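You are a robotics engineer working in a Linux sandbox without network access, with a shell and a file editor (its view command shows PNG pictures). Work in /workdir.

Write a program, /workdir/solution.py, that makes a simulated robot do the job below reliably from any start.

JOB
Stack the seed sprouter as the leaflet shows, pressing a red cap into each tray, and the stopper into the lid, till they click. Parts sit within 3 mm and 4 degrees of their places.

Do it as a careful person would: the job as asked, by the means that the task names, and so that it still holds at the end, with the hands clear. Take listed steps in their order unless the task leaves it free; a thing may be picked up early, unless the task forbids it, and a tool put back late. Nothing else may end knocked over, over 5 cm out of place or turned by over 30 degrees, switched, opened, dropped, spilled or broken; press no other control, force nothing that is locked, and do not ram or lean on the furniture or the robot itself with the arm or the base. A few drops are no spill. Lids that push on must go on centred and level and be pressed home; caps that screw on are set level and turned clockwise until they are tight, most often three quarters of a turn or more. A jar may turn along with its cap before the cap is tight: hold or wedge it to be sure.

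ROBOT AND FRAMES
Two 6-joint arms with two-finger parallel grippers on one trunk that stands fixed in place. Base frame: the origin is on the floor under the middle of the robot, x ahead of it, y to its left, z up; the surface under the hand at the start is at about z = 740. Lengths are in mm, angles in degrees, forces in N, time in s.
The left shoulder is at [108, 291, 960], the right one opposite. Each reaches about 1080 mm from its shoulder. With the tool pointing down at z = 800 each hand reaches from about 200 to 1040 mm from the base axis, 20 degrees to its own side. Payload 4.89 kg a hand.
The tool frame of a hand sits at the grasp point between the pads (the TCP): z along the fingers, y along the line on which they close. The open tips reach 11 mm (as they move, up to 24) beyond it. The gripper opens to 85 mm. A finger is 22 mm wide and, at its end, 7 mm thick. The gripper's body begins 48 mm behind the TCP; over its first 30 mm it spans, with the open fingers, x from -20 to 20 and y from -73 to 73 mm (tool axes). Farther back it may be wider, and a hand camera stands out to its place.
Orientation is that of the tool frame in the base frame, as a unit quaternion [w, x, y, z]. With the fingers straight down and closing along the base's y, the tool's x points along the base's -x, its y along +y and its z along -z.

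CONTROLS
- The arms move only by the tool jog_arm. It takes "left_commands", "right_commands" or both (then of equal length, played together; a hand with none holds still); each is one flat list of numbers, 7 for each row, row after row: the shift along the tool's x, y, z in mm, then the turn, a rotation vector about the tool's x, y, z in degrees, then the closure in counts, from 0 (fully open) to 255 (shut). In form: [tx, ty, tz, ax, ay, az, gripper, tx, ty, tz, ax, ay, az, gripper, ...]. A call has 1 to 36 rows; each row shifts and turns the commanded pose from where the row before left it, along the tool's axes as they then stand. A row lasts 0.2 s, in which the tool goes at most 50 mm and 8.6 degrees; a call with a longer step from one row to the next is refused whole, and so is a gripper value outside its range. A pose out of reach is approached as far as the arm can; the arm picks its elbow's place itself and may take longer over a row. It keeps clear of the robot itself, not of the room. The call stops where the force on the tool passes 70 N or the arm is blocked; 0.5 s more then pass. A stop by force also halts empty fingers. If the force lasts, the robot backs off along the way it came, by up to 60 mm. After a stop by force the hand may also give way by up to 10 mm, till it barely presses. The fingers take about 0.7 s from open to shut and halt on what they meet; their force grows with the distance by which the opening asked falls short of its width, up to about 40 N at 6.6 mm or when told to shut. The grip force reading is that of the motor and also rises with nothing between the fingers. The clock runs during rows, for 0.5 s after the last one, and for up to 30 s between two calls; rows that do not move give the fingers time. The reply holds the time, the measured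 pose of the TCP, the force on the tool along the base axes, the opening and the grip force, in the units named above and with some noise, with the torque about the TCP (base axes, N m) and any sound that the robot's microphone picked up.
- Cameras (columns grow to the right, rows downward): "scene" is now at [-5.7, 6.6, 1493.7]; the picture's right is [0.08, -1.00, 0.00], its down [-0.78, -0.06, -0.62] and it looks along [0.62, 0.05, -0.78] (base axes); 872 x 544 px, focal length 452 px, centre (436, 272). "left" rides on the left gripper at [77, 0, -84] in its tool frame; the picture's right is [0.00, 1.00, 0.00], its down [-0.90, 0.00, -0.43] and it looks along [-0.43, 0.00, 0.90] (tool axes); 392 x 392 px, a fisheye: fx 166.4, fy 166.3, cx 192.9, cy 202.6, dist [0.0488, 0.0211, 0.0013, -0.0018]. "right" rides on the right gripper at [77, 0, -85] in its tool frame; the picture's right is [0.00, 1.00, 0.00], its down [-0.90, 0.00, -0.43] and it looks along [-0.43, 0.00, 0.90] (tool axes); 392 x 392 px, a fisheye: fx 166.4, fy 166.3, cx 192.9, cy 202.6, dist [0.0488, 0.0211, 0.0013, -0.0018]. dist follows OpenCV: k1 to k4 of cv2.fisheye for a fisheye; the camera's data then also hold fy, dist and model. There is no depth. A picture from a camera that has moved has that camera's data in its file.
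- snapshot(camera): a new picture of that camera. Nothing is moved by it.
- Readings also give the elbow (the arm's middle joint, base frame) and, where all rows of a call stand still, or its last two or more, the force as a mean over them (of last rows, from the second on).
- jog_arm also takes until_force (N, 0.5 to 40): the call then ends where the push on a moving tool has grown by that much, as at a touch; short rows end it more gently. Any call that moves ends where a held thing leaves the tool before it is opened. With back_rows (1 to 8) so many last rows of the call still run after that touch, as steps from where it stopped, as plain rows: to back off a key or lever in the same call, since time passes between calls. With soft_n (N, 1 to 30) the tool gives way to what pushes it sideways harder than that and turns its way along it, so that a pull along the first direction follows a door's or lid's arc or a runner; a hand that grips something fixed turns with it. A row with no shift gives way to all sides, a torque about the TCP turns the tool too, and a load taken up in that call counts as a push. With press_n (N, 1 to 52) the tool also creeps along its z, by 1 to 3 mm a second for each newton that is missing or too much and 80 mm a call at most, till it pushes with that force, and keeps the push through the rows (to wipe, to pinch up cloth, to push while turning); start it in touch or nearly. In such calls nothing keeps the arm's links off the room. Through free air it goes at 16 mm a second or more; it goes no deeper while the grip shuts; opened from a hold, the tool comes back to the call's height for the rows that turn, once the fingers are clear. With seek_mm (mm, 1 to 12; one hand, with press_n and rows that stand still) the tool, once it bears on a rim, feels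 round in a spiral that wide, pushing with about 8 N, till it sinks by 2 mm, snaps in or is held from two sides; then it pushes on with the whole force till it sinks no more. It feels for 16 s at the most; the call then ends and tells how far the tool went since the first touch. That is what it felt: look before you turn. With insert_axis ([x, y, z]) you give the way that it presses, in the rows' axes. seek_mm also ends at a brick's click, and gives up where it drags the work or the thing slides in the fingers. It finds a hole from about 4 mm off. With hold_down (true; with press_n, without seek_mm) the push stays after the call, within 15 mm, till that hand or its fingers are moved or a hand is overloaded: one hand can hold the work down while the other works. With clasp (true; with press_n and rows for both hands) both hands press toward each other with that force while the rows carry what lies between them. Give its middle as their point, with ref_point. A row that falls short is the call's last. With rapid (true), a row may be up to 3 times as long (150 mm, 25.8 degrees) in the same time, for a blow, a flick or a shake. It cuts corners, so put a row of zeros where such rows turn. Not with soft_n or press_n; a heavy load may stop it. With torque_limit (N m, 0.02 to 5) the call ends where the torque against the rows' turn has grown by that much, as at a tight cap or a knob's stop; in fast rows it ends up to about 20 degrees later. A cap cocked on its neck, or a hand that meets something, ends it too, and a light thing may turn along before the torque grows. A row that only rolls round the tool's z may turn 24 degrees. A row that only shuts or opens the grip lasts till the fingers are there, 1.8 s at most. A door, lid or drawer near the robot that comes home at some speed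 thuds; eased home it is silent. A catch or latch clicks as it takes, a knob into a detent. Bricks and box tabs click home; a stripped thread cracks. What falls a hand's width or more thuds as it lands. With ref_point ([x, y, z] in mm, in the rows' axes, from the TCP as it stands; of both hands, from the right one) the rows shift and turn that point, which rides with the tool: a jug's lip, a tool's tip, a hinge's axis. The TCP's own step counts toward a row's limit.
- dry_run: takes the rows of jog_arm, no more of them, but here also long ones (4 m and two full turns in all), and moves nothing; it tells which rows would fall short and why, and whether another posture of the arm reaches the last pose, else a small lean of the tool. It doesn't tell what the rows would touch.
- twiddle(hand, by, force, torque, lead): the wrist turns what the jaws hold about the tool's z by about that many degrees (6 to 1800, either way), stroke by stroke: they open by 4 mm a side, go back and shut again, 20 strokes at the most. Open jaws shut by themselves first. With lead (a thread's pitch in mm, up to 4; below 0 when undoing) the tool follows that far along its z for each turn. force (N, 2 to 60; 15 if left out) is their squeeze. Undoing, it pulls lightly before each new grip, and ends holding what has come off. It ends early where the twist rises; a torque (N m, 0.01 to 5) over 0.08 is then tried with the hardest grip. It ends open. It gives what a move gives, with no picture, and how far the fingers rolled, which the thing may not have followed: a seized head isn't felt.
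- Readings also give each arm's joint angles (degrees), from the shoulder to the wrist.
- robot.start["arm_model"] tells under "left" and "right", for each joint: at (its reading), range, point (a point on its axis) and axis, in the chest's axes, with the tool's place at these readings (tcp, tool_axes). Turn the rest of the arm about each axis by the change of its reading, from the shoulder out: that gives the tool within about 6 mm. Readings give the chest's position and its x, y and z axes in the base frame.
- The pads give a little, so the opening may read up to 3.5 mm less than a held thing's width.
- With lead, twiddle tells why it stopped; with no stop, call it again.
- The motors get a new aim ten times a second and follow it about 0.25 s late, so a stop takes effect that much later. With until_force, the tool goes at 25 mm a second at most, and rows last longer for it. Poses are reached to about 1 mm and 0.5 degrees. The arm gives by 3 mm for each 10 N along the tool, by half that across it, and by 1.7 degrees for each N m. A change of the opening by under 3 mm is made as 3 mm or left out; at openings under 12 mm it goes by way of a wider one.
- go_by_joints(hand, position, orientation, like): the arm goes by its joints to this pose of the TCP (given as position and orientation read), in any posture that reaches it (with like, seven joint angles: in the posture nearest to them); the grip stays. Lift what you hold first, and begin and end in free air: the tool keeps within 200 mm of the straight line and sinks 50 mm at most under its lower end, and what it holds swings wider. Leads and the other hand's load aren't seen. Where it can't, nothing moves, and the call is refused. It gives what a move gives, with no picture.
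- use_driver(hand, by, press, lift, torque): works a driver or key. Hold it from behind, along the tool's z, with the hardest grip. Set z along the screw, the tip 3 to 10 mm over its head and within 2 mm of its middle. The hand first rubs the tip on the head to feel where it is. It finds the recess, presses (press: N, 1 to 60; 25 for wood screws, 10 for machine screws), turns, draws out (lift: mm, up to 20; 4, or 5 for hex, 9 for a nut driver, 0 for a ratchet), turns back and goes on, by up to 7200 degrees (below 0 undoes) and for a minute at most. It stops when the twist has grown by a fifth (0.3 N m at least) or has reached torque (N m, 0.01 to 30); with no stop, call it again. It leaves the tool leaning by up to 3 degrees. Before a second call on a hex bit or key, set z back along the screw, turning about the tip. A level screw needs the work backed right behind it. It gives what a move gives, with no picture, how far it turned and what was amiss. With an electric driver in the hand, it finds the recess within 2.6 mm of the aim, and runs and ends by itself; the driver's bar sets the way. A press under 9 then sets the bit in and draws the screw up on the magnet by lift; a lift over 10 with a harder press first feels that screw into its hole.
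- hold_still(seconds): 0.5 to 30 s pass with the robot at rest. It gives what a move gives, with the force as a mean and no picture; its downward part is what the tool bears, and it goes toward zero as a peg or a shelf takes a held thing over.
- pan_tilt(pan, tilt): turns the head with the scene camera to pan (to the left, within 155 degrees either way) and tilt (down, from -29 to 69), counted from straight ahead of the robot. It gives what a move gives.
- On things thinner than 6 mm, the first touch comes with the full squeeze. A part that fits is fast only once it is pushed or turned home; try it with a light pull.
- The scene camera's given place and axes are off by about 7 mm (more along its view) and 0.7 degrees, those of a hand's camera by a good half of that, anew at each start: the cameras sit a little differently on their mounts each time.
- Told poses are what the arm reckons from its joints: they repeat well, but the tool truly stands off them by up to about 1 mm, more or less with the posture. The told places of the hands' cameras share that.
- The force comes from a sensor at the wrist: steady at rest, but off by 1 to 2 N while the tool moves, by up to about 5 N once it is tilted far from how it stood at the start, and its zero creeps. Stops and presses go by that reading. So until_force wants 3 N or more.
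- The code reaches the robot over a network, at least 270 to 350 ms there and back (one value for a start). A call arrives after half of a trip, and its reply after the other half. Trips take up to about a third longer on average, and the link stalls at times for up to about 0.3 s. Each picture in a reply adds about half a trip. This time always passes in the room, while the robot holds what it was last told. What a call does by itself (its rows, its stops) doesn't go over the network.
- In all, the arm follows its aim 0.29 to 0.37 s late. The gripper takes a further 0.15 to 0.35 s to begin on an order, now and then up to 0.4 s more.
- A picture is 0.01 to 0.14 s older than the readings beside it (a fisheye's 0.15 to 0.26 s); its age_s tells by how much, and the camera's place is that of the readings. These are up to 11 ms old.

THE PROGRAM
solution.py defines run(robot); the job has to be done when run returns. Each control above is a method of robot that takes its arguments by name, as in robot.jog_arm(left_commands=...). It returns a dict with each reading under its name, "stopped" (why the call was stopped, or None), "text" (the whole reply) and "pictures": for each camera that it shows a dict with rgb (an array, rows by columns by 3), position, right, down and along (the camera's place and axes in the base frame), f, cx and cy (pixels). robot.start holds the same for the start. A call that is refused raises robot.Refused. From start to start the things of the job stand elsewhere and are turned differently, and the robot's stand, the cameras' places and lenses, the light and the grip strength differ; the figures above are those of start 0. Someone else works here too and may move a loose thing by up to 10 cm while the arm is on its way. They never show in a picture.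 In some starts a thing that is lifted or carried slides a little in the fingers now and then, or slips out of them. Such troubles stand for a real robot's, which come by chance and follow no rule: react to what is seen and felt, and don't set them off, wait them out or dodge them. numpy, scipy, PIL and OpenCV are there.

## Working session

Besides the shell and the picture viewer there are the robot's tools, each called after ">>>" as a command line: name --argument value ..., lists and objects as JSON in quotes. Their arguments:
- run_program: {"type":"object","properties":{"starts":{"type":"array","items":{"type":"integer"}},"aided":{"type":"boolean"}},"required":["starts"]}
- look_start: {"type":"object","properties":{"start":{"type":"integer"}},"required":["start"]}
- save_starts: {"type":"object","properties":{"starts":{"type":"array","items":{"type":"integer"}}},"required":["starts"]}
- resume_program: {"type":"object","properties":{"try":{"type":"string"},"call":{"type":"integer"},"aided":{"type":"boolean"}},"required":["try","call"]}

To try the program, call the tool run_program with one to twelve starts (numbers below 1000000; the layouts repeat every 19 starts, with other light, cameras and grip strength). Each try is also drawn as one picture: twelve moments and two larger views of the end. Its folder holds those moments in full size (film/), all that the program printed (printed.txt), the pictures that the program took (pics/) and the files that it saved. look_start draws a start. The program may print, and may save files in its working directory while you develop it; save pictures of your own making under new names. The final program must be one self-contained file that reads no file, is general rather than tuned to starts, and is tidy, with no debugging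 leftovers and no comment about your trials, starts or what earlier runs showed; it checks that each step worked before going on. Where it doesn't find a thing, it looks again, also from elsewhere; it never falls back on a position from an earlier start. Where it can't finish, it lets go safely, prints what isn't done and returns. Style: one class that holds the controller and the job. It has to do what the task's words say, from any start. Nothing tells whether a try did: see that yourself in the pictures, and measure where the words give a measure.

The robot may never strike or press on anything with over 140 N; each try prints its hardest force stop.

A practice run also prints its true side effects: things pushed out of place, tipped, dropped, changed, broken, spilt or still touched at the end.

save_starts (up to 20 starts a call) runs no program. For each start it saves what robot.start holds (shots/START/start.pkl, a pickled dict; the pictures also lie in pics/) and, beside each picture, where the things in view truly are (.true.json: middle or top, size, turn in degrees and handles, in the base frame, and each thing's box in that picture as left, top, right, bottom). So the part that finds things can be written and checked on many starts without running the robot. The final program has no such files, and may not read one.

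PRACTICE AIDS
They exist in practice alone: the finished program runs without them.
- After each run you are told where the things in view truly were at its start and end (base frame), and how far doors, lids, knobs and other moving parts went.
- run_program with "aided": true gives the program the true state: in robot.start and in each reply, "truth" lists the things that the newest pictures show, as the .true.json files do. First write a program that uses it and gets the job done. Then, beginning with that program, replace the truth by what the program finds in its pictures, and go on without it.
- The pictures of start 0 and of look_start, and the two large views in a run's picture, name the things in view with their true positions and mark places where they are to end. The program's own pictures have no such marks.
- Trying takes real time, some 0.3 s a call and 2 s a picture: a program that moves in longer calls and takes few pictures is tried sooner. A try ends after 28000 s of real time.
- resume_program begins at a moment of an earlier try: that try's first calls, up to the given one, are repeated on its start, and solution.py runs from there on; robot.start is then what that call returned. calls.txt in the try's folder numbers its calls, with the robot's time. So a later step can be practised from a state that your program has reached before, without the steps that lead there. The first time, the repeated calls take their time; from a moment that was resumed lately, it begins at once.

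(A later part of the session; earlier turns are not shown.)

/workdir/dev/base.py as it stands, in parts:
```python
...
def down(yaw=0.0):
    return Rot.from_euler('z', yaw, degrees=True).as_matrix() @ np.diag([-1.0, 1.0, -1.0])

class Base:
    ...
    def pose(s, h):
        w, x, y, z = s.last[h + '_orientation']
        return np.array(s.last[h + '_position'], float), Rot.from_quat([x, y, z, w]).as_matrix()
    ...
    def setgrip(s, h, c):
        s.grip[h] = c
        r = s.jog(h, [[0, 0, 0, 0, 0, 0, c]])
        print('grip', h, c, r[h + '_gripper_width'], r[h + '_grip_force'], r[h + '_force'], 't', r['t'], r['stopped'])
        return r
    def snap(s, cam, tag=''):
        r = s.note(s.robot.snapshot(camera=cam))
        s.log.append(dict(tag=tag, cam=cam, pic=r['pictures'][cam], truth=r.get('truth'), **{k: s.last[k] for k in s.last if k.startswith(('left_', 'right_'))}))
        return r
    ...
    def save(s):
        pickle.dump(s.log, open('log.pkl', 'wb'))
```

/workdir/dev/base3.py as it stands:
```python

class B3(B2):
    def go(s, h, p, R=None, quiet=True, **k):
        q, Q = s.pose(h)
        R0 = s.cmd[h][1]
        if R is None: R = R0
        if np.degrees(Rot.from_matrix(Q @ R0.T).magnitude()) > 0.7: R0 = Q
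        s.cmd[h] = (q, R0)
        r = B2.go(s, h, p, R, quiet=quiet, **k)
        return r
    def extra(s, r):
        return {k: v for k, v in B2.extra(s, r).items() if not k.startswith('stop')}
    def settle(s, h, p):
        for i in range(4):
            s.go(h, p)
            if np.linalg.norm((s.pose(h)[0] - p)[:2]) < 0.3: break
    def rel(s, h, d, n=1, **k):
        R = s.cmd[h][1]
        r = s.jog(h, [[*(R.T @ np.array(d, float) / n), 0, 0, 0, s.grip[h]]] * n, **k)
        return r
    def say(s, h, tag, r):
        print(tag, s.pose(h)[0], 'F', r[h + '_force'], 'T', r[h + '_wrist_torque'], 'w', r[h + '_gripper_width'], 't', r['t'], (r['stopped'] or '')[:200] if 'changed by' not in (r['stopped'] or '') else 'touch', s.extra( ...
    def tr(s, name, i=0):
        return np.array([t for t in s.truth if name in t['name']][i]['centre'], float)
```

>>> run_program --starts '[0]' --aided true

```text
start 0: the program ran to its end; ended at 189 s after 130 calls; force stops 0; side effects: none; picture: runs/006_start0/film.png
truly, at the start (base frame, mm): green seed tray middle [657.0, 482.0, 758.0], turned 65.0 degrees; orange seed tray middle [663.0, -57.0, 758.0], turned -24.0 degrees; yellow seed tray middle [770.0, 136.0, 758.0], turned 104.0 degrees; sprouter lid middle [616.0, -274.0, 753.0], turned -153.0 degrees; siphon cap middle [551.0, 327.0, 748.0], turned -44.0 degrees; siphon cap middle [435.0, 235.0, 748.0], turned 62.0 degrees; siphon cap middle [391.0, 51.0, 748.0], turned 78.0 degrees; vent stopper middle [762.0, 276.0, 750.0], turned 114.0 degrees; sprouter bowl middle [580.0, 100.0, 761.0], turned -90.0 degrees
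truly, at the end (base frame, mm): green seed tray middle [579.0, 102.0, 793.0], turned 65.0 degrees; orange seed tray middle [663.0, -57.0, 758.0], turned -24.0 degrees; yellow seed tray middle [770.0, 136.0, 758.0], turned 104.0 degrees; sprouter lid middle [616.0, -274.0, 753.0], turned -153.0 degrees; siphon cap middle [579.0, 102.0, 795.0], turned -39.0 degrees; siphon cap middle [435.0, 235.0, 748.0], turned 62.0 degrees; siphon cap middle [391.0, 51.0, 748.0], turned 78.0 degrees; vent stopper middle [762.0, 276.0, 750.0], turned 114.0 degrees; sprouter bowl middle [579.0, 101.0, 761.0], turned -90.0 degrees
ush [577.6 100.8 823.2] F [0.8, 0.1, 0.5] T [-0.04, 0.01, 0.0] w 15.6 t 129.2  {}
try 0 2 tray [578. 101.] [578.  102.7 825.7] F [0.2, -0.2, 0.1] T [0.04, 0.03, 0.01] w 15.6 t 137.6 touch {}
   push [578.  102.4 825.1] F [0.2, -0.7, 0.3] T [0.03, -0.03, 0.01] w 15.6 t 139.0  {}
try 0 -2 tray [578. 101.] [577.7  98.5 826.8] F [0.0, -0.9, 0.8] T [0.11, -0.03, 0.01] w 15.6 t 148.3 touch {}
   push [577.7  98.5 826.8] F [-0.4, -0.8, 2.8] T [0.14, -0.03, 0.01] w 15.6 t 149.6  {}
try 1 0 tray [578. 101.] [578.8 101.  818.2] F [0.2, -0.7, 0.4] T [0.11, 0.01, 0.0] w 15.6 t 160.4 touch {}
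   push [578.8 100.9 818.1] F [-1.5, -0.2, 5.0] T [0.12, -0.03, 0.01] w 15.6 t 161.7  {}
touch [581.6 103.1 827. ] F [-0.3, -0.5, 0.5] T [0.06, -0.06, 0.01] w 15.6 t 171.0 touch {}
PRESS 12 {'seek_mm': 5} [578.9 101.8 817. ] F [-1.0, -0.3, 1.2] T [0.06, -0.13, -0.02] w 15.6 t 176.0 stopped in row 5 (left hand): it sank and bears again, or is held from two sides; the commanded pose is now the measured one {'the left tool went since the first touch': [-2.7, -1.5, -10.0], 'heard': 'snap'}
, 1371.2]
left joints allow a turn about the tool's z of: [190.0, -150.0]
the left tool went since the first touch: [-2.7, -1.5, -10.0]
chest position: [-0.1, -0.1, 959.9]
chest axes: [[1.0, 0.0, 0.0], [0.0, 1.0, 0.0], [0.0, 0.0, 1.0]]
head pan, tilt: [4.8, 51.6]
heard: snap
stopped in row 5 (left hand): it sank and bears again, or is held from two sides; the commanded pose is now the measured one
  TRUE green seed tray [579.0, 102.0, 793.0] tilt 0 [775.0, 811.0]
  TRUE siphon cap [579.0, 102.0, 795.0] tilt 0 [786.0, 803.0]
  TRUE siphon cap [435.0, 235.0, 748.0] tilt 0 [740.0, 757.0]
  TRUE siphon cap [391.0, 51.0, 748.0] tilt 0 [740.0, 757.0]
   push [578.9 101.7 817. ] F [-1.4, 0.3, 4.9] T [0.07, -0.02, -0.02] w 15.6 t 178.2  {}
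   push [578.9 101.7 816.9] F [-1.9, 0.3, 7.4] T [0.12, 0.01, -0.02] w 15.6 t 179.6  {}
   push [578.9 101.7 816.9] F [-3.7, 1.1, 12.1] T [0.1, -0.04, -0.02] w 15.6 t 180.9  {}
   push [578.9 101.7 816.9] F [-4.1, 1.4, 14.7] T [0.11, 0.0, -0.02] w 15.6 t 182.3  {}
   push [579.  101.7 816.9] F [-4.8, 2.0, 19.4] T [0.1, 0.09, -0.02] w 15.6 t 183.6  {}
   push [579.1 101.7 816.7] F [-6.3, 2.4, 23.0] T [0.13, 0.01, -0.02] w 15.6 t 185.0  {}
grip left 140 38.4 0.1 [-0.2, 0.0, 0.5] t 187.2 None
  TRUE siphon cap [579.0, 102.0, 795.0] tilt 0 [786.0, 803.0]
  TRUE siphon cap [435.0, 235.0, 748.0] tilt 0 [740.0, 757.0]
  TRUE siphon cap [391.0, 51.0, 748.0] tilt 0 [740.0, 757.0]
```

```bash
cd /workdir; head -c 4200 runs/006_start0/printed.txt | cut -c1-300
```

```text
grip left 255 4.1 36.2 [0.3, -0.3, 0.1] t 9.7 None
tray [580.1 159.2 815.1] F [-0.4, 0.0, 0.9] T [0.02, -0.06, 0.0] w 4.1 t 18.9 touch {}
grip left 170 28.1 0.0 [0.3, -0.4, 0.6] t 20.4 None
  TRUE green seed tray [579.0, 101.0, 793.0] tilt 0 [775.0, 811.0]
  TRUE orange seed tray [663.0, -57.0, 758.0] tilt 0 [740.0, 776.0]
  TRUE yellow seed tray [770.0, 136.0, 758.0] tilt 0 [740.0, 776.0]
  TRUE sprouter lid [616.0, -274.0, 753.0] tilt 0 [740.0, 767.0]
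  TRUE siphon cap [551.0, 327.0, 748.0] tilt 0 [740.0, 757.0]
  TRUE siphon cap [435.0, 235.0, 748.0] tilt 0 [740.0, 757.0]
  TRUE siphon cap [391.0, 51.0, 748.0] tilt 0 [740.0, 757.0]
  TRUE vent stopper [762.0, 276.0, 750.0] tilt 0 [740.0, 761.0]
  TRUE sprouter bowl [580.0, 100.0, 761.0] tilt 0 [740.0, 782.0]
grip left 255 15.6 39.7 [-0.2, -1.1, 0.5] t 31.8 None
try 4 0 tray [579. 101.] [583.  100.8 827.1] F [0.2, -0.8, 0.6] T [0.11, 0.0, 0.0] w 15.6 t 39.6 touch {}
   push [583.  100.8 827. ] F [-1.1, -0.2, 5.3] T [0.12, -0.01, 0.0] w 15.6 t 41.0  {}
try 3 0 tray [579. 101.] [581.9 101.2 826.8] F [-0.1, -1.1, 0.9] T [0.14, -0.02, 0.0] w 15.6 t 46.9 touch {}
   push [581.9 101.2 826.8] F [-1.0, -1.2, 5.0] T [0.23, 0.0, 0.0] w 15.6 t 48.3  {}
try -4 0 tray [580. 101.] [576.3 100.9 826.8] F [-0.4, -0.2, 0.2] T [0.03, -0.09, 0.01] w 15.6 t 57.7 touch {}
   push [576.3 100.9 826.8] F [-1.2, -0.1, 4.7] T [0.09, -0.07, 0.01] w 15.6 t 59.0  {}
try -3 0 tray [580. 101.] [578.3 100.6 824.1] F [0.7, -1.5, 0.5] T [0.12, -0.02, 0.0] w 15.6 t 68.8 touch {}
   push [578.2 100.9 823.7] F [1.9, -2.9, 0.5] T [0.25, -0.05, 0.0] w 15.6 t 70.1  {}
try 0 4 tray [578. 101.] [578.3 105.  826.8] F [-0.3, -0.6, 0.8] T [0.07, -0.06, 0.02] w 15.6 t 76.1 touch {}
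   push [578.4 104.9 826.8] F [-0.8, -0.8, 3.1] T [0.11, -0.1, 0.02] w 15.6 t 77.4  {}
try 0 3 tray [578. 101.] [578.5 103.9 826.9] F [1.3, -0.4, 0.9] T [0.04, 0.14, 0.0] w 15.6 t 83.3 touch {}
   push [578.4 104.4 826.9] F [-0.1, 0.0, 5.2] T [0.1, 0.11, 0.0] w 15.6 t 84.7  {}
try 0 -4 tray [578. 101.] [578.5  97.  827. ] F [0.1, -1.2, 1.2] T [0.15, -0.01, 0.0] w 15.6 t 93.9 touch {}
   push [578.6  97.  826.9] F [-0.1, -1.3, 3.0] T [0.2, -0.02, 0.0] w 15.6 t 95.2  {}
try 0 -3 tray [578. 101.] [578.8  97.2 827.1] F [0.6, -1.2, 1.0] T [0.18, 0.05, 0.0] w 15.6 t 104.6 touch {}
   push [578.8  97.2 827. ] F [0.4, -0.6, 2.7] T [0.13, 0.08, 0.0] w 15.6 t 105.9  {}
try 2 0 tray [578. 101.] [579.  101.  818.2] F [-0.5, -0.6, 0.5] T [0.08, -0.06, 0.0] w 15.6 t 116.8 touch {}
   push [579.  100.9 818.1] F [-1.3, 0.1, 4.1] T [0.04, -0.04, 0.01] w 15.6 t 118.2  {}
try -2 0 tray [579. 101.] [577.6 100.8 823.7] F [1.1, 0.0, 0.0] T [-0.07, -0.01, -0.01] w 15.6 t 127.9 touch {}
   push [577.6 100.8 823.2] F [0.8, 0.1, 0.5] T [-0.04, 0.01, 0.0] w 15.6 t 129.2  {}
try 0 2 tray [578. 101.] [578.  102.7 825.7] F [0.2, -0.2, 0.1] T [0.04, 0.03, 0.01] w 15.6 t 137.6 touch {}
   push [578.  102.4 825.1] F [0.2, -0.7, 0.3] T [0.03, -0.03, 0.01] w 15.6 t 139.0  {}
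try 0 -2 tray [578. 101.] [577.7  98.5 826.8] F [0.0, -0.9, 0.8] T [0.11, -0.03, 0.01] w 15.6 t 148.3 touch {}
   push [577.7  98.5 826.8] F [-0.4, -0.8, 2.8] T [0.14, -0.03, 0.01] w 15.6 t 149.6  {}
try 1 0 tray [578. 101.] [578.8 101.  818.2] F [0.2, -0.7, 0.4] T [0.11, 0.01, 0.0] w 15.6 t 160.4 touch {}
   push [578.8 100.9 818.1] F [-1.5, -0.2, 5.0] T [0.12, -0.03, 0.01] w 15.6 t 161.7  {}
touch [581.6 103.1 827. ] F [-0.3, -0.5, 0.5] T [0.06, -0.06, 0.01] w 15.6 t 171.0 touch {}
PRESS 12 {'seek_mm': 5} [578.9 101.8 817. ] F [-1.0, -0.3, 1.2] T [0.06, -0.13, -0.02] w 15.6 t 176.0 stopped in row 5 (left hand): it sank and bears again, or is held from two sides; the commanded pose is now the measured one {'the left tool went since the first touch': [-2.7, -1.5, -10.0], 'heard'
, 1371.2]
left joints allow a turn about the tool's z of: [190.0, -150.0]
the left tool went since the first touch: [-2.7, -1.5, -10.0]
chest position: [-0.1, -0.1, 959.9]
chest axes: [[1.0, 0.0, 0.0], [0.0, 1.0, 0.0], [0.0, 0.0, 1.0]]
head pan, tilt: [4.8, 51.6]
heard: snap
stopped in row 5 (left hand): it sank and bears again, or is held from two sides; the commanded pose is now the measured one
  TRUE green seed tray
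```

```bash
cd /workdir; cat > dev/e6.py <<'EOF'
def hand_points(w):
    P = []
    for sy in (-1, 1):
        for x in (-11, 0, 11):
            P += [(x, sy * w / 2, 24), (x, sy * (w / 2 + 7), 24), (x, sy * (w / 2 + 14), 18)]
        for x in (-16, 0, 16):
            P += [(x, sy * (w / 2 + 27), -24), (x, sy * min(w / 2 + 48, 70), -50), (x, sy * 73, -63)]
        P += [(62, sy * 22, -80), (98, sy * 22, -80), (-54, sy * 20, -79)]
    P += [(-54, 0, -79), (98, 0, -80)]
    return np.array(P, float)
SZ = {'tray': (61, 776), 'bowl': (61, 782), 'lid': (60, 767), 'cap': (8, 757), 'stopper': (14, 761)}
def run(robot):
    s = B3(robot)
    home = {'left': [560, 380, 1120], 'right': [560, -280, 1120]}
    BASE = {'left': np.array([60, 420]), 'right': np.array([60, -420])}
    for h in home: s.go(h, home[h], down())
    known = {}
    def look(cam, tag):
        s.snap(cam, tag)
        for n in set(t['name'] for t in s.truth):
            known[n] = [t for t in s.truth if t['name'] == n]
    for c in ('left', 'right', 'scene'): look(c, 'survey')
    def pos(name, near=None):
        T = [t for n in known if name in n for t in known[n] if name != 'cap' or t['centre'][2] < 765]
        if near is not None: T.sort(key=lambda t: np.linalg.norm(np.array(t['centre'][:2]) - near[:2]))
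        return np.array(T[0]['centre'], float)
    def inhand(h, name, tag):
        look(h, tag); p, R = s.pose(h)
        t = min([t for t in s.truth if name in t['name']] or [dict(centre=[0, 0, 0], tilt=-1)], key=lambda t: np.linalg.norm(np.array(t['centre']) - p))
        d = R.T @ (np.array(t['centre']) - p)
        print('INHAND', tag, d.round(1), 'tilt', t['tilt'], 'w', s.last[h + '_gripper_width'], 't', s.last['t'])
        return d
    def over(h, xy, z, yaw): s.go(h, np.array([xy[0], xy[1], z]) - down(yaw) @ [77, 0, 0], down(yaw))
    for h in home:
        b = pos('bowl')
        for yaw, z in ((0, 930), (-90, 830), (0, 830), (90, 830)):
            over(h, b, z, yaw); look(h, 'cal')
        s.go(h, [b[0], b[1] + 50, 830], down()); look(h, 'cal')
        s.go(h, [b[0], b[1] - 50, 880], down()); look(h, 'cal')
        s.go(h, home[h], down())
    top = 782
    def plan(name, p, z, w, off):
        best = None
        obs = [(np.array(t['centre'][:2]), *[v for k, v in SZ.items() if k in n][0], t['foot_top_z'][1]) for n in known for t in known[n] if any(k in n for k in SZ) and np.linalg.norm(np.array(t['centre'][:2]) - p[:2]) > 3]
        for yaw in range(-90, 91, 10):
            for o in {off, -off}:
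                R = down(yaw); tcp = np.array([p[0], p[1], z]) - R @ [0, o, 0]
                Q = tcp + hand_points(w) @ R.T
                c = min(np.maximum(np.linalg.norm(Q[:, :2] - xy, axis=1) - r, Q[:, 2] - tz).min() for xy, r, _, tz in obs)
                sc = min(c, 20) - abs(yaw) * 0.02 - (tcp[0] - p[0]) * 0.02
                if best is None or sc > best[0]: best = (sc, yaw, o, c)
        return best[1:]
    steps = [('green', 780, 170, 59.5), ('cap', 770, 150, 0), ('orange', 780, 170, 59.5), ('cap', 770, 150, 0), ('yellow', 780, 170, 59.5), ('cap', 770, 150, 0), ('lid', 778, 80, 0), ('stopper', 775, 110, 0)]
    for name, gz, op, off in steps:
        for att in range(3):
            look('scene', 'find')
            b = pos('bowl'); g = pos(name, b)
            h = min(BASE, key=lambda h: np.linalg.norm(BASE[h] - g[:2]))
            s.grip[h] = op
            s.go(h, [g[0], g[1], max(top + 80, 900)], down()); look(h, 'high ' + name)
            g2 = pos(name, g)
            if np.linalg.norm(g2 - g) > 3: print('MOVED', name, g, g2, s.last['t']); g = g2
            yaw, o, c = plan(name, g, gz, 85 - op / 3, off); R = down(yaw)
            print('plan', name, h, g, yaw, o, round(c, 1))
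            tcp = np.array([g[0], g[1], gz]) - R @ [0, o, 0]
            s.go(h, [tcp[0], tcp[1], max(top + 80, 900)], R)
            s.go(h, tcp + [0, 0, 35], R); look(h, 'hover ' + name)
            g2 = pos(name, g)
            if np.linalg.norm(g2 - g) > 3:
                print('MOVED late', name, g, g2, s.last['t']); s.go(h, [tcp[0], tcp[1], 980]); s.go(h, home[h], down()); continue
            s.go(h, tcp, step=20)
            s.setgrip(h, 255)
            inhand(h, name, 'grasped ' + name)
            z = top + (gz - 740) + 20
            r = s.go(h, [tcp[0], tcp[1], z], step=25)
            if r['stopped'] or s.extra(r): s.say(h, 'LIFT', r)
            inhand(h, name, 'lifted ' + name)
            r = s.go(h, np.array([b[0], b[1], z]) - R @ [77, 0, 0], step=25)
            if r['stopped'] or s.extra(r): s.say(h, 'CARRY', r)
            d = inhand(h, name, 'top ' + name)
            if s.last[h + '_gripper_width'] < 2 or np.linalg.norm(d) > 100:
                print('LOST', [(t['centre'], t['tilt']) for t in s.truth if name in t['name']])
                s.go(h, s.pose(h)[0] + [0, 0, 80]); s.go(h, home[h], down()); continue
            b2 = pos('bowl')
            if np.linalg.norm(b2 - b) > 4: print('MOVED stack', b, b2)
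            T = [t for t in s.truth if np.linalg.norm(np.array(t['centre'][:2]) - b2[:2]) < 8 and any(k in t['name'] for k in ('tray', 'bowl', 'lid'))]
            b = np.array(max(T, key=lambda t: t['centre'][2])['centre'], float)
            zz = z - 14 if name != 'cap' else top - 14 + 30 + 6
            s.settle(h, np.array([b[0], b[1], z]) - R @ [d[0], d[1], 0])
            s.settle(h, np.array([b[0], b[1], zz]) - R @ [d[0], d[1], 0])
            inhand(h, name, 'aimed ' + name)
            s.say(h, f'touch top {top}', s.rel(h, [0, 0, -25], 25, until_force=4))
            if name in ('cap', 'stopper'):
                for i in range(8):
                    r = s.rel(h, [0, 0, -2.5], 2); s.say(h, '   push', r)
                    if 'heard' in r or r[h + '_force'][2] > 19: break
                s.rel(h, [0, 0, r[h + '_force'][2] * 0.3], 2)
                s.setgrip(h, op)
                s.rel(h, [0, 0, 22], 2)
                if 'heard' not in r:
                    s.setgrip(h, 250)
                    s.say(h, 'tiptouch', s.rel(h, [0, 0, -25], 25, until_force=4))
                    for i in range(12):
                        r = s.rel(h, [0, 0, -2.5], 2); s.say(h, '   push', r)
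                        if 'heard' in r or r[h + '_force'][2] > 45: break
                    s.rel(h, [0, 0, 30], 3)
            else:
                s.setgrip(h, op); top += 29 if name != 'lid' else 20
            s.go(h, [*s.pose(h)[0][:2], top + 50]); s.grip[h] = 0
            over(h, b, top + 50, yaw); look(h, 'done ' + name)
            print('DONE', name, [(t['centre'], t['tilt'], t['foot_top_z']) for t in s.truth if name in t['name'] and t['centre'][2] > 770][-1:])
            s.go(h, home[h], down())
            break
    s.save()
EOF
cat dev/base.py dev/base2.py dev/base3.py dev/e6.py > solution.py; echo 'print("see printed.txt")' >/dev/null
```

```text
(no output)
```

>>> run_program --starts '[1,2,3]' --aided true

```text
start 1: the program crashed; ended at 5 s after 5 calls; force stops 0; side effects: none; picture: runs/007_start1/film.png
truly, at the start (base frame, mm): green seed tray middle [519.0, 199.0, 758.0], turned -161.0 degrees; orange seed tray middle [792.0, -186.0, 758.0], turned 90.0 degrees; yellow seed tray middle [827.0, 153.0, 758.0], turned 80.0 degrees; sprouter lid middle [565.0, -332.0, 753.0], turned -88.0 degrees; siphon cap middle [728.0, -30.0, 748.0], turned -116.0 degrees; siphon cap middle [413.0, -130.0, 748.0], turned 156.0 degrees; siphon cap middle [767.0, 42.0, 748.0], turned -52.0 degrees; vent stopper middle [708.0, 307.0, 750.0], turned -136.0 degrees; sprouter bowl middle [630.0, 0.0, 761.0], turned -90.0 degrees
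truly, at the end (base frame, mm): green seed tray middle [519.0, 199.0, 758.0], turned -161.0 degrees; orange seed tray middle [792.0, -186.0, 758.0], turned 90.0 degrees; yellow seed tray middle [827.0, 153.0, 758.0], turned 80.0 degrees; sprouter lid middle [565.0, -332.0, 753.0], turned -88.0 degrees; siphon cap middle [728.0, -30.0, 748.0], turned -116.0 degrees; siphon cap middle [413.0, -130.0, 748.0], turned 156.0 degrees; siphon cap middle [767.0, 42.0, 748.0], turned -52.0 degrees; vent stopper middle [708.0, 307.0, 750.0], turned -136.0 degrees
Traceback (most recent call last):
  File "solution.py", line 145, in run
    b = pos('bowl')
  File "solution.py", line 136, in pos
    return np.array(T[0]['centre'], float)
                    ~^^^
IndexError: list index out of range

start 2: the program crashed; ended at 5 s after 5 calls; force stops 0; side effects: none; picture: runs/007_start2/film.png
truly, at the start (base frame, mm): green seed tray middle [515.0, 114.0, 758.0], turned -2.0 degrees; orange seed tray middle [579.0, -57.0, 758.0], turned -38.0 degrees; yellow seed tray middle [660.0, 376.0, 758.0], turned 22.0 degrees; sprouter lid middle [756.0, -281.0, 753.0], turned -120.0 degrees; siphon cap middle [714.0, -77.0, 748.0], turned 5.0 degrees; siphon cap middle [806.0, 217.0, 748.0], turned -129.0 degrees; siphon cap middle [874.0, 36.0, 748.0], turned -50.0 degrees; vent stopper middle [848.0, 245.0, 750.0], turned 0.0 degrees; sprouter bowl middle [680.0, 150.0, 761.0], turned -90.0 degrees
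truly, at the end (base frame, mm): green seed tray middle [515.0, 114.0, 758.0], turned -2.0 degrees; orange seed tray middle [579.0, -57.0, 758.0], turned -38.0 degrees; yellow seed tray middle [660.0, 376.0, 758.0], turned 22.0 degrees; sprouter lid middle [756.0, -281.0, 753.0], turned -120.0 degrees; siphon cap middle [714.0, -77.0, 748.0], turned 5.0 degrees; siphon cap middle [806.0, 217.0, 748.0], turned -129.0 degrees; siphon cap middle [874.0, 36.0, 748.0], turned -50.0 degrees; vent stopper middle [848.0, 245.0, 750.0], turned 0.0 degrees
Traceback (most recent call last):
  File "solution.py", line 145, in run
    b = pos('bowl')
  File "solution.py", line 136, in pos
    return np.array(T[0]['centre'], float)
                    ~^^^
IndexError: list index out of range

start 3: the program ran to its end; ended at 452 s after 292 calls; force stops 0; side effects: none; picture: runs/007_start3/film.png
truly, at the start (base frame, mm): green seed tray middle [388.0, 138.0, 758.0], turned -167.0 degrees; orange seed tray middle [698.0, -49.0, 758.0], turned -89.0 degrees; yellow seed tray middle [791.0, 372.0, 758.0], turned 143.0 degrees; sprouter lid middle [530.0, -143.0, 753.0], turned 55.0 degrees; siphon cap middle [780.0, 73.0, 748.0], turned 72.0 degrees; siphon cap middle [795.0, 140.0, 748.0], turned 126.0 degrees; siphon cap middle [480.0, -30.0, 748.0], turned 128.0 degrees; vent stopper middle [553.0, 282.0, 750.0], turned -125.0 degrees; sprouter bowl middle [580.0, 150.0, 761.0], turned -90.0 degrees
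truly, at the end (base frame, mm): green seed tray middle [580.0, 151.0, 793.0], turned -168.0 degrees; orange seed tray middle [579.0, 151.0, 822.0], turned -87.0 degrees; yellow seed tray middle [578.0, 152.0, 851.0], turned 142.0 degrees; sprouter lid middle [578.0, 152.0, 876.0], turned 55.0 degrees; vent stopper middle [578.0, 152.0, 892.0], turned -125.0 degrees; sprouter bowl middle [580.0, 150.0, 761.0], turned -90.0 degrees
[0.5, 0.3, -0.3] t 339.6 None
tiptouch [580.4 151.2 893.1] F [0.2, -0.2, 0.8] T [0.03, 0.03, 0.0] w 2.0 t 343.2 touch {}
   push [580.3 150.9 892.7] F [0.1, -0.5, 5.3] T [0.04, 0.04, -0.01] w 0.0 t 344.6  {}
   push [580.7 151.1 892.3] F [0.0, -0.2, 9.6] T [-0.02, -0.01, -0.01] w 0.0 t 346.8  {}
   push [580.9 150.7 892.1] F [-0.4, 0.8, 16.3] T [0.0, 0.01, -0.01] w 0.0 t 348.2  {}
   push [581.2 151.  892. ] F [-0.2, -0.5, 20.6] T [0.01, 0.03, -0.01] w 0.0 t 349.7  {}
   push [581.5 150.7 892.2] F [-1.1, 1.0, 25.0] T [0.01, 0.04, -0.01] w 0.0 t 351.1  {}
   push [581.5 150.8 892.2] F [-0.3, -0.2, 29.3] T [0.02, 0.0, -0.01] w 0.0 t 352.6  {}
   push [581.9 151.  892.1] F [-0.5, 0.2, 35.6] T [0.02, 0.08, -0.01] w 0.0 t 354.0  {}
   push [582.5 151.2 891.6] F [-0.7, 1.1, 39.2] T [0.0, 0.07, -0.01] w 0.0 t 355.4  {}
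   push [583.3 150.9 891.6] F [0.0, 1.2, 43.9] T [0.0, 0.08, -0.01] w 0.0 t 356.7  {}
   push [583.8 150.7 891.5] F [1.0, 1.4, 48.2] T [0.02, 0.05, -0.01] w 0.0 t 358.1  {}
DONE cap [([618.0, 163.0, 852.0], 90, [842.0, 862.0])]
plan lid right [ 530. -143.  753.] 0 0 161.6
grip right 255 35.6 36.1 [0.2, -0.5, 0.7] t 377.8 None
INHAND grasped lid [ 0.2  0.4 24.6] tilt 0 w 35.6 t 377.8
INHAND lifted lid [ 0.4  0.2 25. ] tilt 0 w 35.6 t 381.6
INHAND top lid [ 0.4 -0.  25.8] tilt 0 w 35.6 t 385.9
INHAND aimed lid [ 0.7  0.  24.5] tilt 0 w 35.6 t 389.0
touch top 869 [578.6 151.9 900.6] F [0.2, -0.4, 1.2] T [-0.01, 0.03, 0.02] w 35.6 t 393.5 touch {}
grip right 80 58.7 0.0 [-0.3, -0.5, 0.9] t 395.1 None
DONE lid [([578.0, 152.0, 876.0], 0, [862.0, 889.0])]
plan stopper left [553. 282. 750.] -40 0 19.0
grip left 255 26.8 35.7 [0.0, -0.3, 1.0] t 413.1 None
INHAND grasped stopper [ 0.5 -0.5 25. ] tilt 0 w 26.8 t 413.1
INHAND lifted stopper [ 0.4 -0.1 24.7] tilt 0 w 26.8 t 416.1
INHAND top stopper [ 0.2 -0.1 24.1] tilt 0 w 26.8 t 419.5
INHAND aimed stopper [ 0.3  0.3 24. ] tilt 0 w 27.5 t 429.8
touch top 889 [578.5 151.8 917.1] F [0.4, 0.5, 1.1] T [-0.08, 0.05, 0.02] w 27.5 t 434.7 touch {}
   push [578.6 151.7 917.1] F [0.1, 0.3, 4.8] T [-0.03, 0.09, 0.02] w 27.5 t 436.1  {}
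   push [578.9 151.9 917. ] F [-1.3, 0.9, 11.7] T [-0.04, 0.13, 0.02] w 27.5 t 437.5  {}
   push [579.  151.7 916.9] F [-2.5, 1.4, 16.4] T [-0.03, 0.17, 0.01] w 27.5 t 438.9  {}
   push [578.5 152.2 915.6] F [-4.6, 1.7, 20.4] T [0.0, 0.22, 0.01] w 27.5 t 440.3  {'heard': 'snap'}
grip left 110 48.4 0.0 [0.4, 0.1, 0.7] t 443.7 None
DONE stopper [([578.0, 152.0, 892.0], 0, [881.0, 902.0])]
```

```bash
cd /workdir; grep -v "^grip" runs/007_start3/printed.txt | cut -c1-130 | head -85 | sed 's/T \[[^]]*\]//; s/INHAND//; s/ {}//'
```

```text
plan green left [388. 138. 758.] -20 59.5 102.0
 grasped green [ 0.6 58.6 22.2] tilt 0 w 4.8 t 67.5
 lifted green [ 0.5 58.  22.8] tilt 0 w 4.8 t 69.7
 top green [-0.3 58.1 22.9] tilt 0 w 4.8 t 73.7
 aimed green [ 0.3 57.9 22.1] tilt 0 w 4.8 t 82.2
touch top 782 [559.6  95.3 815.4] F [0.5, -0.1, -0.2]  w 4.8 t 86.9 touch
DONE green [([579.0, 150.0, 793.0], 0, [775.0, 811.0])]
plan cap right [480. -30. 748.] 0 0 27.0
 grasped cap [-0.1  0.2 21.5] tilt 0 w 16.1 t 106.8
 lifted cap [-0.2  0.1 21.8] tilt 0 w 16.1 t 110.0
 top cap [-0.2 -0.  22.7] tilt 0 w 16.1 t 113.9
 aimed cap [ 0.2  0.5 22.2] tilt 0 w 16.1 t 124.4
touch top 811 [579.4 150.7 817.8] F [0.5, -0.6, 1.4]  w 16.1 t 129.7 touch
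   push [579.5 150.7 817.7] F [-0.1, -0.9, 4.9]  w 16.1 t 131.1 
   push [579.7 150.7 817.6] F [-1.7, -2.5, 10.8]  w 16.1 t 132.5 
   push [579.6 150.7 817.6] F [-0.3, -2.6, 14.1]  w 16.1 t 133.9 
   push [579.6 150.7 817.5] F [-1.0, -3.2, 18.3]  w 16.1 t 135.2 
   push [579.2 150.4 816.6] F [-4.7, -5.0, 23.3]  w 16.1 t 136.6  {'heard': 'snap'}
DONE cap [([580.0, 151.0, 795.0], 0, [786.0, 803.0])]
plan orange right [698. -49. 758.] -20 59.5 58.6
 grasped orange [-0.6 58.6 22.5] tilt 0 w 4.8 t 161.0
 lifted orange [-0.3 58.6 22.7] tilt 0 w 4.8 t 163.3
 top orange [-0.7 58.3 23.2] tilt 0 w 4.8 t 167.8
 aimed orange [-0.1 58.7 22.2] tilt 0 w 4.8 t 179.4
touch top 811 [559.2  96.6 844.7] F [0.2, -0.1, 0.9]  w 4.4 t 184.1 touch
DONE orange [([580.0, 151.0, 822.0], 0, [804.0, 840.0])]
plan cap left [780.  73. 748.] 0 0 27.7
 grasped cap [ 0.3  0.  21.7] tilt 0 w 15.2 t 204.3
 lifted cap [-0.1 -0.1 22.8] tilt 0 w 15.2 t 206.8
 top cap [ 0.3 -0.4 22.4] tilt 0 w 15.2 t 209.6
 aimed cap [ 0.3 -0.6 22.1] tilt 0 w 15.2 t 215.4
touch top 840 [580.5 150.8 847.1] F [-0.1, 0.0, 0.9]  w 15.2 t 220.7 touch
   push [580.6 150.8 847. ] F [-0.9, 0.5, 4.3]  w 15.2 t 222.2 
   push [580.6 150.8 846.8] F [-2.8, 1.1, 11.2]  w 15.2 t 223.6 
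   push [580.2 150.7 845.8] F [-3.2, 1.2, 14.3]  w 15.2 t 224.9  {'heard': 'snap'}
DONE cap [([580.0, 151.0, 824.0], 0, [815.0, 832.0])]
plan yellow left [791. 372. 758.] -20 59.5 99.6
 grasped yellow [ 0.3 58.4 22. ] tilt 0 w 4.8 t 246.8
 lifted yellow [-0.4 57.9 22. ] tilt 0 w 4.8 t 249.4
 top yellow [-0.1 58.5 21.8] tilt 0 w 4.8 t 252.9
 aimed yellow [-0.1 58.2 22.4] tilt 0 w 4.8 t 263.7
touch top 840 [559.7  96.  872.9] F [-1.0, -0.1, 1.7]  w 4.8 t 268.5 touch
DONE yellow [([580.0, 151.0, 851.0], 0, [833.0, 869.0])]
plan cap left [795. 140. 748.] 0 0 56.5
 grasped cap [-0.3 -0.2 21.2] tilt 0 w 16.1 t 287.9
go l [795. 140. 919.] err [-0.1 -0.1 -0.1] rot [ 0.  -0.3 -0.1] F [0.8, 0.1, -0.1] w 0.0 t 291.0 stopped in row 6 (left hand):  {'
LIF F [0.8, 0.1, -0.1] T [-0.01, 0.1, 0.0] w 0.0 t 291.0 stopped in row 6 (left hand): the held thing left th
 lifted cap [-55.2 -38.8 171.2] tilt 90 w 0.0 t 291.0
 top cap [77.3  0.4 93.5] tilt 0 w 0.0 t 293.7
LOS, 0), ([851.0, 101.0, 748.0], 90)]
plan cap left [851. 101. 748.] 0 0 114.1
 grasped cap [ 0.3 -0.3 22.9] tilt 90 w 22.9 t 311.2
 lifted cap [ 0.4 -0.6 23.8] tilt 90 w 22.9 t 314.0
 top cap [ 0.1 -0.7 23.8] tilt 90 w 22.9 t 317.2
 aimed cap [ 0.2 -0.3 23.7] tilt 90 w 22.9 t 323.9
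touch top 869 [580.2 151.2 885. ] F [-0.1, -0.1, 1.3]  w 22.4 t 327.3 touch
   push [580.3 151.2 885. ] F [-1.1, 0.4, 5.4]  w 22.4 t 328.8 
   push [580.6 151.1 885. ] F [-2.4, 0.8, 11.9]  w 22.4 t 330.1 
   push [581.  150.8 885. ] F [-0.9, 1.0, 15.9]  w 22.4 t 331.5 
   push [581.2 150.9 885. ] F [-1.6, -0.7, 20.3]  w 22.4 t 333.0 
tiptouch [580.4 151.2 893.1] F [0.2, -0.2, 0.8]  w 2.0 t 343.2 touch
   push [580.3 150.9 892.7] F [0.1, -0.5, 5.3]  w 0.0 t 344.6 
   push [580.7 151.1 892.3] F [0.0, -0.2, 9.6]  w 0.0 t 346.8 
   push [580.9 150.7 892.1] F [-0.4, 0.8, 16.3]  w 0.0 t 348.2 
   push [581.2 151.  892. ] F [-0.2, -0.5, 20.6]  w 0.0 t 349.7 
   push [581.5 150.7 892.2] F [-1.1, 1.0, 25.0]  w 0.0 t 351.1 
   push [581.5 150.8 892.2] F [-0.3, -0.2, 29.3]  w 0.0 t 352.6 
   push [581.9 151.  892.1] F [-0.5, 0.2, 35.6]  w 0.0 t 354.0 
   push [582.5 151.2 891.6] F [-0.7, 1.1, 39.2]  w 0.0 t 355.4 
   push [583.3 150.9 891.6] F [0.0, 1.2, 43.9]  w 0.0 t 356.7 
   push [583.8 150.7 891.5] F [1.0, 1.4, 48.2]  w 0.0 t 358.1 
DONE cap [([618.0, 163.0, 852.0], 90, [842.0, 862.0])]
plan lid right [ 530. -143.  753.] 0 0 161.6
 grasped lid [ 0.2  0.4 24.6] tilt 0 w 35.6 t 377.8
 lifted lid [ 0.4  0.2 25. ] tilt 0 w 35.6 t 381.6
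 top lid [ 0.4 -0.  25.8] tilt 0 w 35.6 t 385.9
 aimed lid [ 0.7  0.  24.5] tilt 0 w 35.6 t 389.0
touch top 869 [578.6 151.9 900.6] F [0.2, -0.4, 1.2]  w 35.6 t 393.5 touch
DONE lid [([578.0, 152.0, 876.0], 0, [862.0, 889.0])]
plan stopper left [553. 282. 750.] -40 0 19.0
 grasped stopper [ 0.5 -0.5 25. ] tilt 0 w 26.8 t 413.1
 lifted stopper [ 0.4 -0.1 24.7] tilt 0 w 26.8 t 416.1
 top stopper [ 0.2 -0.1 24.1] tilt 0 w 26.8 t 419.5
 aimed stopper [ 0.3  0.3 24. ] tilt 0 w 27.5 t 429.8
touch top 889 [578.5 151.8 917.1] F [0.4, 0.5, 1.1]  w 27.5 t 434.7 touch
```

```bash
cd /workdir; ls runs/007_start1/pics | tr '\n' ' '; python3 -c "
import sys,glob; sys.path.insert(0,'dev')
import cv2,numpy as np
f=sorted(glob.glob('runs/007_start1/pics/*.png'))[3:]
ims=[cv2.imread(x) for x in f]
ims=[cv2.resize(i,None,fx=450/i.shape[0],fy=450/i.shape[0]) for i in ims]
cv2.imwrite('/tmp/s.png',np.hstack(ims))
"
```

```text
000_left.json 000_left.png 000_right.json 000_right.png 000_scene.json 000_scene.png 003_left.json 003_left.png 004_right.json 004_right.png 005_scene.json 005_scene.png 
```

View /tmp/s.png

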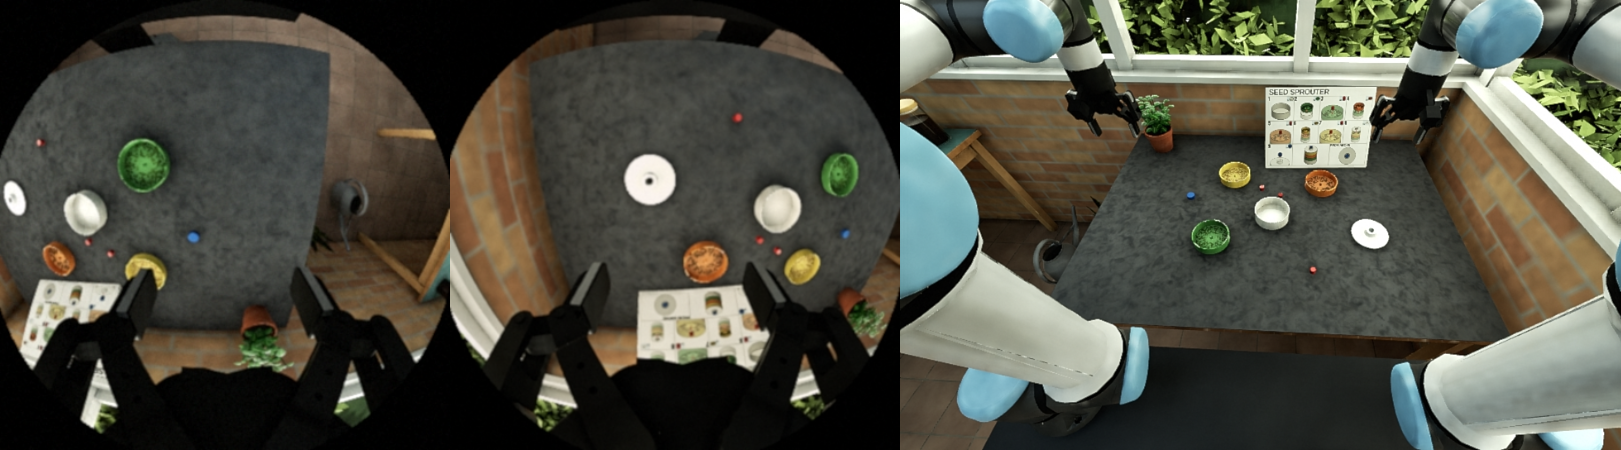

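```bash
cd /workdir; python3 - <<'EOF'
t=open('dev/e6.py').read()
t=t.replace("    known = {}\n","    known = {n: [t for t in s.truth if t['name'] == n] for n in set(t['name'] for t in s.truth)}\n    import sys; sys.stdout = open('log.txt', 'w', buffering=1)\n")
t=t.replace("if name != 'cap' or t['centre'][2] < 765]","if name != 'cap' or (t['centre'][2] < 765 and t['tilt'] < 10)]\n        if not T: return None")
t=t.replace("b = pos('bowl'); g = pos(name, b)\n","b = pos('bowl'); g = pos(name, b)\n            if g is None: break\n")
t=t.replace("    def look(cam, tag):\n        s.snap(cam, tag)\n","    def look(cam, tag):\n        s.snap(cam, tag); s.save()\n")
t=t.replace("look('scene', 'find')","if att: look('scene', 'find')")
t=t.replace("print('LOST', [(t['centre'], t['tilt'])","print('LOST', s.pose(h)[0], [(t['centre'], t['tilt'])")
t=t.replace("s.say(h, 'LIFT', r)","s.say(h, 'LIFT', r); print(r['stopped'])").replace("s.say(h, 'CARRY', r)","s.say(h, 'CARRY', r); print(r['stopped'])")
open('dev/e6.py','w').write(t)
EOF
cat dev/base.py dev/base2.py dev/base3.py dev/e6.py > solution.py
```

```text
(no output)
```

>>> run_program --starts '[1,2,4,5,6,7]' --aided true

```text
start 1: the program crashed; ended at 5 s after 5 calls; force stops 0; side effects: none; picture: runs/008_start1/film.png
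truly, at the start (base frame, mm): green seed tray middle [519.0, 199.0, 758.0], turned -161.0 degrees; orange seed tray middle [792.0, -186.0, 758.0], turned 90.0 degrees; yellow seed tray middle [827.0, 153.0, 758.0], turned 80.0 degrees; sprouter lid middle [565.0, -332.0, 753.0], turned -88.0 degrees; siphon cap middle [728.0, -30.0, 748.0], turned -116.0 degrees; siphon cap middle [413.0, -130.0, 748.0], turned 156.0 degrees; siphon cap middle [767.0, 42.0, 748.0], turned -52.0 degrees; vent stopper middle [708.0, 307.0, 750.0], turned -136.0 degrees; sprouter bowl middle [630.0, 0.0, 761.0], turned -90.0 degrees
truly, at the end (base frame, mm): green seed tray middle [519.0, 199.0, 758.0], turned -161.0 degrees; orange seed tray middle [792.0, -186.0, 758.0], turned 90.0 degrees; yellow seed tray middle [827.0, 153.0, 758.0], turned 80.0 degrees; sprouter lid middle [565.0, -332.0, 753.0], turned -88.0 degrees; siphon cap middle [728.0, -30.0, 748.0], turned -116.0 degrees; siphon cap middle [413.0, -130.0, 748.0], turned 156.0 degrees; siphon cap middle [767.0, 42.0, 748.0], turned -52.0 degrees; vent stopper middle [708.0, 307.0, 750.0], turned -136.0 degrees
Traceback (most recent call last):
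  File "solution.py", line 149, in run
    over(h, b, z, yaw); look(h, 'cal')
    ~~~~^^^^^^^^^^^^^^
  File "solution.py", line 145, in over
    def over(h, xy, z, yaw): s.go(h, np.array([xy[0], xy[1], z]) - down(yaw) @ [77, 0, 0], down(yaw))
                                               ~~^^^
TypeError: 'NoneType' object is not subscriptable

start 2: the program crashed; ended at 6 s after 5 calls; force stops 0; side effects: none; picture: runs/008_start2/film.png
truly, at the start (base frame, mm): green seed tray middle [515.0, 114.0, 758.0], turned -2.0 degrees; orange seed tray middle [579.0, -57.0, 758.0], turned -38.0 degrees; yellow seed tray middle [660.0, 376.0, 758.0], turned 22.0 degrees; sprouter lid middle [756.0, -281.0, 753.0], turned -120.0 degrees; siphon cap middle [714.0, -77.0, 748.0], turned 5.0 degrees; siphon cap middle [806.0, 217.0, 748.0], turned -129.0 degrees; siphon cap middle [874.0, 36.0, 748.0], turned -50.0 degrees; vent stopper middle [848.0, 245.0, 750.0], turned 0.0 degrees; sprouter bowl middle [680.0, 150.0, 761.0], turned -90.0 degrees
truly, at the end (base frame, mm): green seed tray middle [515.0, 114.0, 758.0], turned -2.0 degrees; orange seed tray middle [579.0, -57.0, 758.0], turned -38.0 degrees; yellow seed tray middle [660.0, 376.0, 758.0], turned 22.0 degrees; sprouter lid middle [756.0, -281.0, 753.0], turned -120.0 degrees; siphon cap middle [714.0, -77.0, 748.0], turned 5.0 degrees; siphon cap middle [806.0, 217.0, 748.0], turned -129.0 degrees; siphon cap middle [874.0, 36.0, 748.0], turned -50.0 degrees; vent stopper middle [848.0, 245.0, 750.0], turned 0.0 degrees
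Traceback (most recent call last):
  File "solution.py", line 149, in run
    over(h, b, z, yaw); look(h, 'cal')
    ~~~~^^^^^^^^^^^^^^
  File "solution.py", line 145, in over
    def over(h, xy, z, yaw): s.go(h, np.array([xy[0], xy[1], z]) - down(yaw) @ [77, 0, 0], down(yaw))
                                               ~~^^^
TypeError: 'NoneType' object is not subscriptable

start 4: the program crashed; ended at 5 s after 5 calls; force stops 0; side effects: none; picture: runs/008_start4/film.png
truly, at the start (base frame, mm): green seed tray middle [397.0, 83.0, 758.0], turned -86.0 degrees; orange seed tray middle [661.0, -173.0, 758.0], turned -5.0 degrees; yellow seed tray middle [690.0, 253.0, 758.0], turned 61.0 degrees; sprouter lid middle [665.0, -375.0, 753.0], turned -170.0 degrees; siphon cap middle [328.0, -187.0, 748.0], turned 135.0 degrees; siphon cap middle [733.0, 18.0, 748.0], turned 67.0 degrees; siphon cap middle [473.0, -106.0, 748.0], turned 70.0 degrees; vent stopper middle [574.0, 272.0, 750.0], turned -107.0 degrees; sprouter bowl middle [580.0, 0.0, 761.0], turned -90.0 degrees; leaflet middle [946.0, -225.0, 873.0], turned -86.0 degrees
truly, at the end (base frame, mm): green seed tray middle [397.0, 83.0, 758.0], turned -86.0 degrees; orange seed tray middle [661.0, -173.0, 758.0], turned -5.0 degrees; yellow seed tray middle [690.0, 253.0, 758.0], turned 61.0 degrees; sprouter lid middle [665.0, -375.0, 753.0], turned -170.0 degrees; siphon cap middle [328.0, -187.0, 748.0], turned 135.0 degrees; siphon cap middle [733.0, 18.0, 748.0], turned 67.0 degrees; siphon cap middle [473.0, -106.0, 748.0], turned 70.0 degrees; vent stopper middle [574.0, 272.0, 750.0], turned -107.0 degrees
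Traceback (most recent call last):
  File "solution.py", line 149, in run
    over(h, b, z, yaw); look(h, 'cal')
    ~~~~^^^^^^^^^^^^^^
  File "solution.py", line 145, in over
    def over(h, xy, z, yaw): s.go(h, np.array([xy[0], xy[1], z]) - down(yaw) @ [77, 0, 0], down(yaw))
                                               ~~^^^
TypeError: 'NoneType' object is not subscriptable

start 5: the program crashed; ended at 5 s after 5 calls; force stops 0; side effects: none; picture: runs/008_start5/film.png
truly, at the start (base frame, mm): green seed tray middle [505.0, 320.0, 758.0], turned 87.0 degrees; orange seed tray middle [840.0, 23.0, 758.0], turned 170.0 degrees; yellow seed tray middle [639.0, 552.0, 758.0], turned -151.0 degrees; sprouter lid middle [705.0, -235.0, 753.0], turned -121.0 degrees; siphon cap middle [587.0, 189.0, 748.0], turned -111.0 degrees; siphon cap middle [567.0, 48.0, 748.0], turned -48.0 degrees; siphon cap middle [625.0, -59.0, 748.0], turned 59.0 degrees; vent stopper middle [491.0, 84.0, 750.0], turned -134.0 degrees; sprouter bowl middle [680.0, 150.0, 761.0], turned -90.0 degrees
truly, at the end (base frame, mm): green seed tray middle [505.0, 320.0, 758.0], turned 87.0 degrees; orange seed tray middle [840.0, 23.0, 758.0], turned 170.0 degrees; yellow seed tray middle [639.0, 552.0, 758.0], turned -151.0 degrees; sprouter lid middle [705.0, -235.0, 753.0], turned -121.0 degrees; siphon cap middle [587.0, 189.0, 748.0], turned -111.0 degrees; siphon cap middle [567.0, 48.0, 748.0], turned -48.0 degrees; siphon cap middle [625.0, -59.0, 748.0], turned 59.0 degrees; vent stopper middle [491.0, 84.0, 750.0], turned -134.0 degrees
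Traceback (most recent call last):
  File "solution.py", line 149, in run
    over(h, b, z, yaw); look(h, 'cal')
    ~~~~^^^^^^^^^^^^^^
  File "solution.py", line 145, in over
    def over(h, xy, z, yaw): s.go(h, np.array([xy[0], xy[1], z]) - down(yaw) @ [77, 0, 0], down(yaw))
                                               ~~^^^
TypeError: 'NoneType' object is not subscriptable

start 6: the program crashed; ended at 6 s after 5 calls; force stops 0; side effects: none; picture: runs/008_start6/film.png
truly, at the start (base frame, mm): green seed tray middle [585.0, 302.0, 758.0], turned -154.0 degrees; orange seed tray middle [911.0, -82.0, 758.0], turned 13.0 degrees; yellow seed tray middle [776.0, 434.0, 758.0], turned -42.0 degrees; sprouter lid middle [670.0, -104.0, 753.0], turned -94.0 degrees; siphon cap middle [704.0, 239.0, 748.0], turned -50.0 degrees; siphon cap middle [524.0, -122.0, 748.0], turned -47.0 degrees; siphon cap middle [585.0, 140.0, 748.0], turned -93.0 degrees; vent stopper middle [789.0, 222.0, 750.0], turned -87.0 degrees; sprouter bowl middle [730.0, 100.0, 761.0], turned -90.0 degrees
truly, at the end (base frame, mm): green seed tray middle [585.0, 302.0, 758.0], turned -154.0 degrees; orange seed tray middle [911.0, -82.0, 758.0], turned 13.0 degrees; yellow seed tray middle [776.0, 434.0, 758.0], turned -42.0 degrees; sprouter lid middle [670.0, -104.0, 753.0], turned -94.0 degrees; siphon cap middle [704.0, 239.0, 748.0], turned -50.0 degrees; siphon cap middle [524.0, -122.0, 748.0], turned -47.0 degrees; siphon cap middle [585.0, 140.0, 748.0], turned -93.0 degrees; vent stopper middle [789.0, 222.0, 750.0], turned -87.0 degrees
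Traceback (most recent call last):
  File "solution.py", line 149, in run
    over(h, b, z, yaw); look(h, 'cal')
    ~~~~^^^^^^^^^^^^^^
  File "solution.py", line 145, in over
    def over(h, xy, z, yaw): s.go(h, np.array([xy[0], xy[1], z]) - down(yaw) @ [77, 0, 0], down(yaw))
                                               ~~^^^
TypeError: 'NoneType' object is not subscriptable

start 7: the program crashed; ended at 5 s after 5 calls; force stops 0; side effects: none; picture: runs/008_start7/film.png
truly, at the start (base frame, mm): green seed tray middle [643.0, 438.0, 758.0], turned -148.0 degrees; orange seed tray middle [790.0, -127.0, 758.0], turned -99.0 degrees; yellow seed tray middle [840.0, 208.0, 758.0], turned -74.0 degrees; sprouter lid middle [770.0, -311.0, 753.0], turned 66.0 degrees; siphon cap middle [630.0, -257.0, 748.0], turned 40.0 degrees; siphon cap middle [679.0, -111.0, 748.0], turned -145.0 degrees; siphon cap middle [508.0, 30.0, 748.0], turned -33.0 degrees; vent stopper middle [790.0, 27.0, 750.0], turned 4.0 degrees; sprouter bowl middle [680.0, 50.0, 761.0], turned -90.0 degrees
truly, at the end (base frame, mm): green seed tray middle [643.0, 438.0, 758.0], turned -148.0 degrees; orange seed tray middle [790.0, -127.0, 758.0], turned -99.0 degrees; yellow seed tray middle [840.0, 208.0, 758.0], turned -74.0 degrees; sprouter lid middle [770.0, -311.0, 753.0], turned 66.0 degrees; siphon cap middle [630.0, -257.0, 748.0], turned 40.0 degrees; siphon cap middle [679.0, -111.0, 748.0], turned -145.0 degrees; siphon cap middle [508.0, 30.0, 748.0], turned -33.0 degrees; vent stopper middle [790.0, 27.0, 750.0], turned 4.0 degrees
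Traceback (most recent call last):
  File "solution.py", line 149, in run
    over(h, b, z, yaw); look(h, 'cal')
    ~~~~^^^^^^^^^^^^^^
  File "solution.py", line 145, in over
    def over(h, xy, z, yaw): s.go(h, np.array([xy[0], xy[1], z]) - down(yaw) @ [77, 0, 0], down(yaw))
                                               ~~^^^
TypeError: 'NoneType' object is not subscriptable
```

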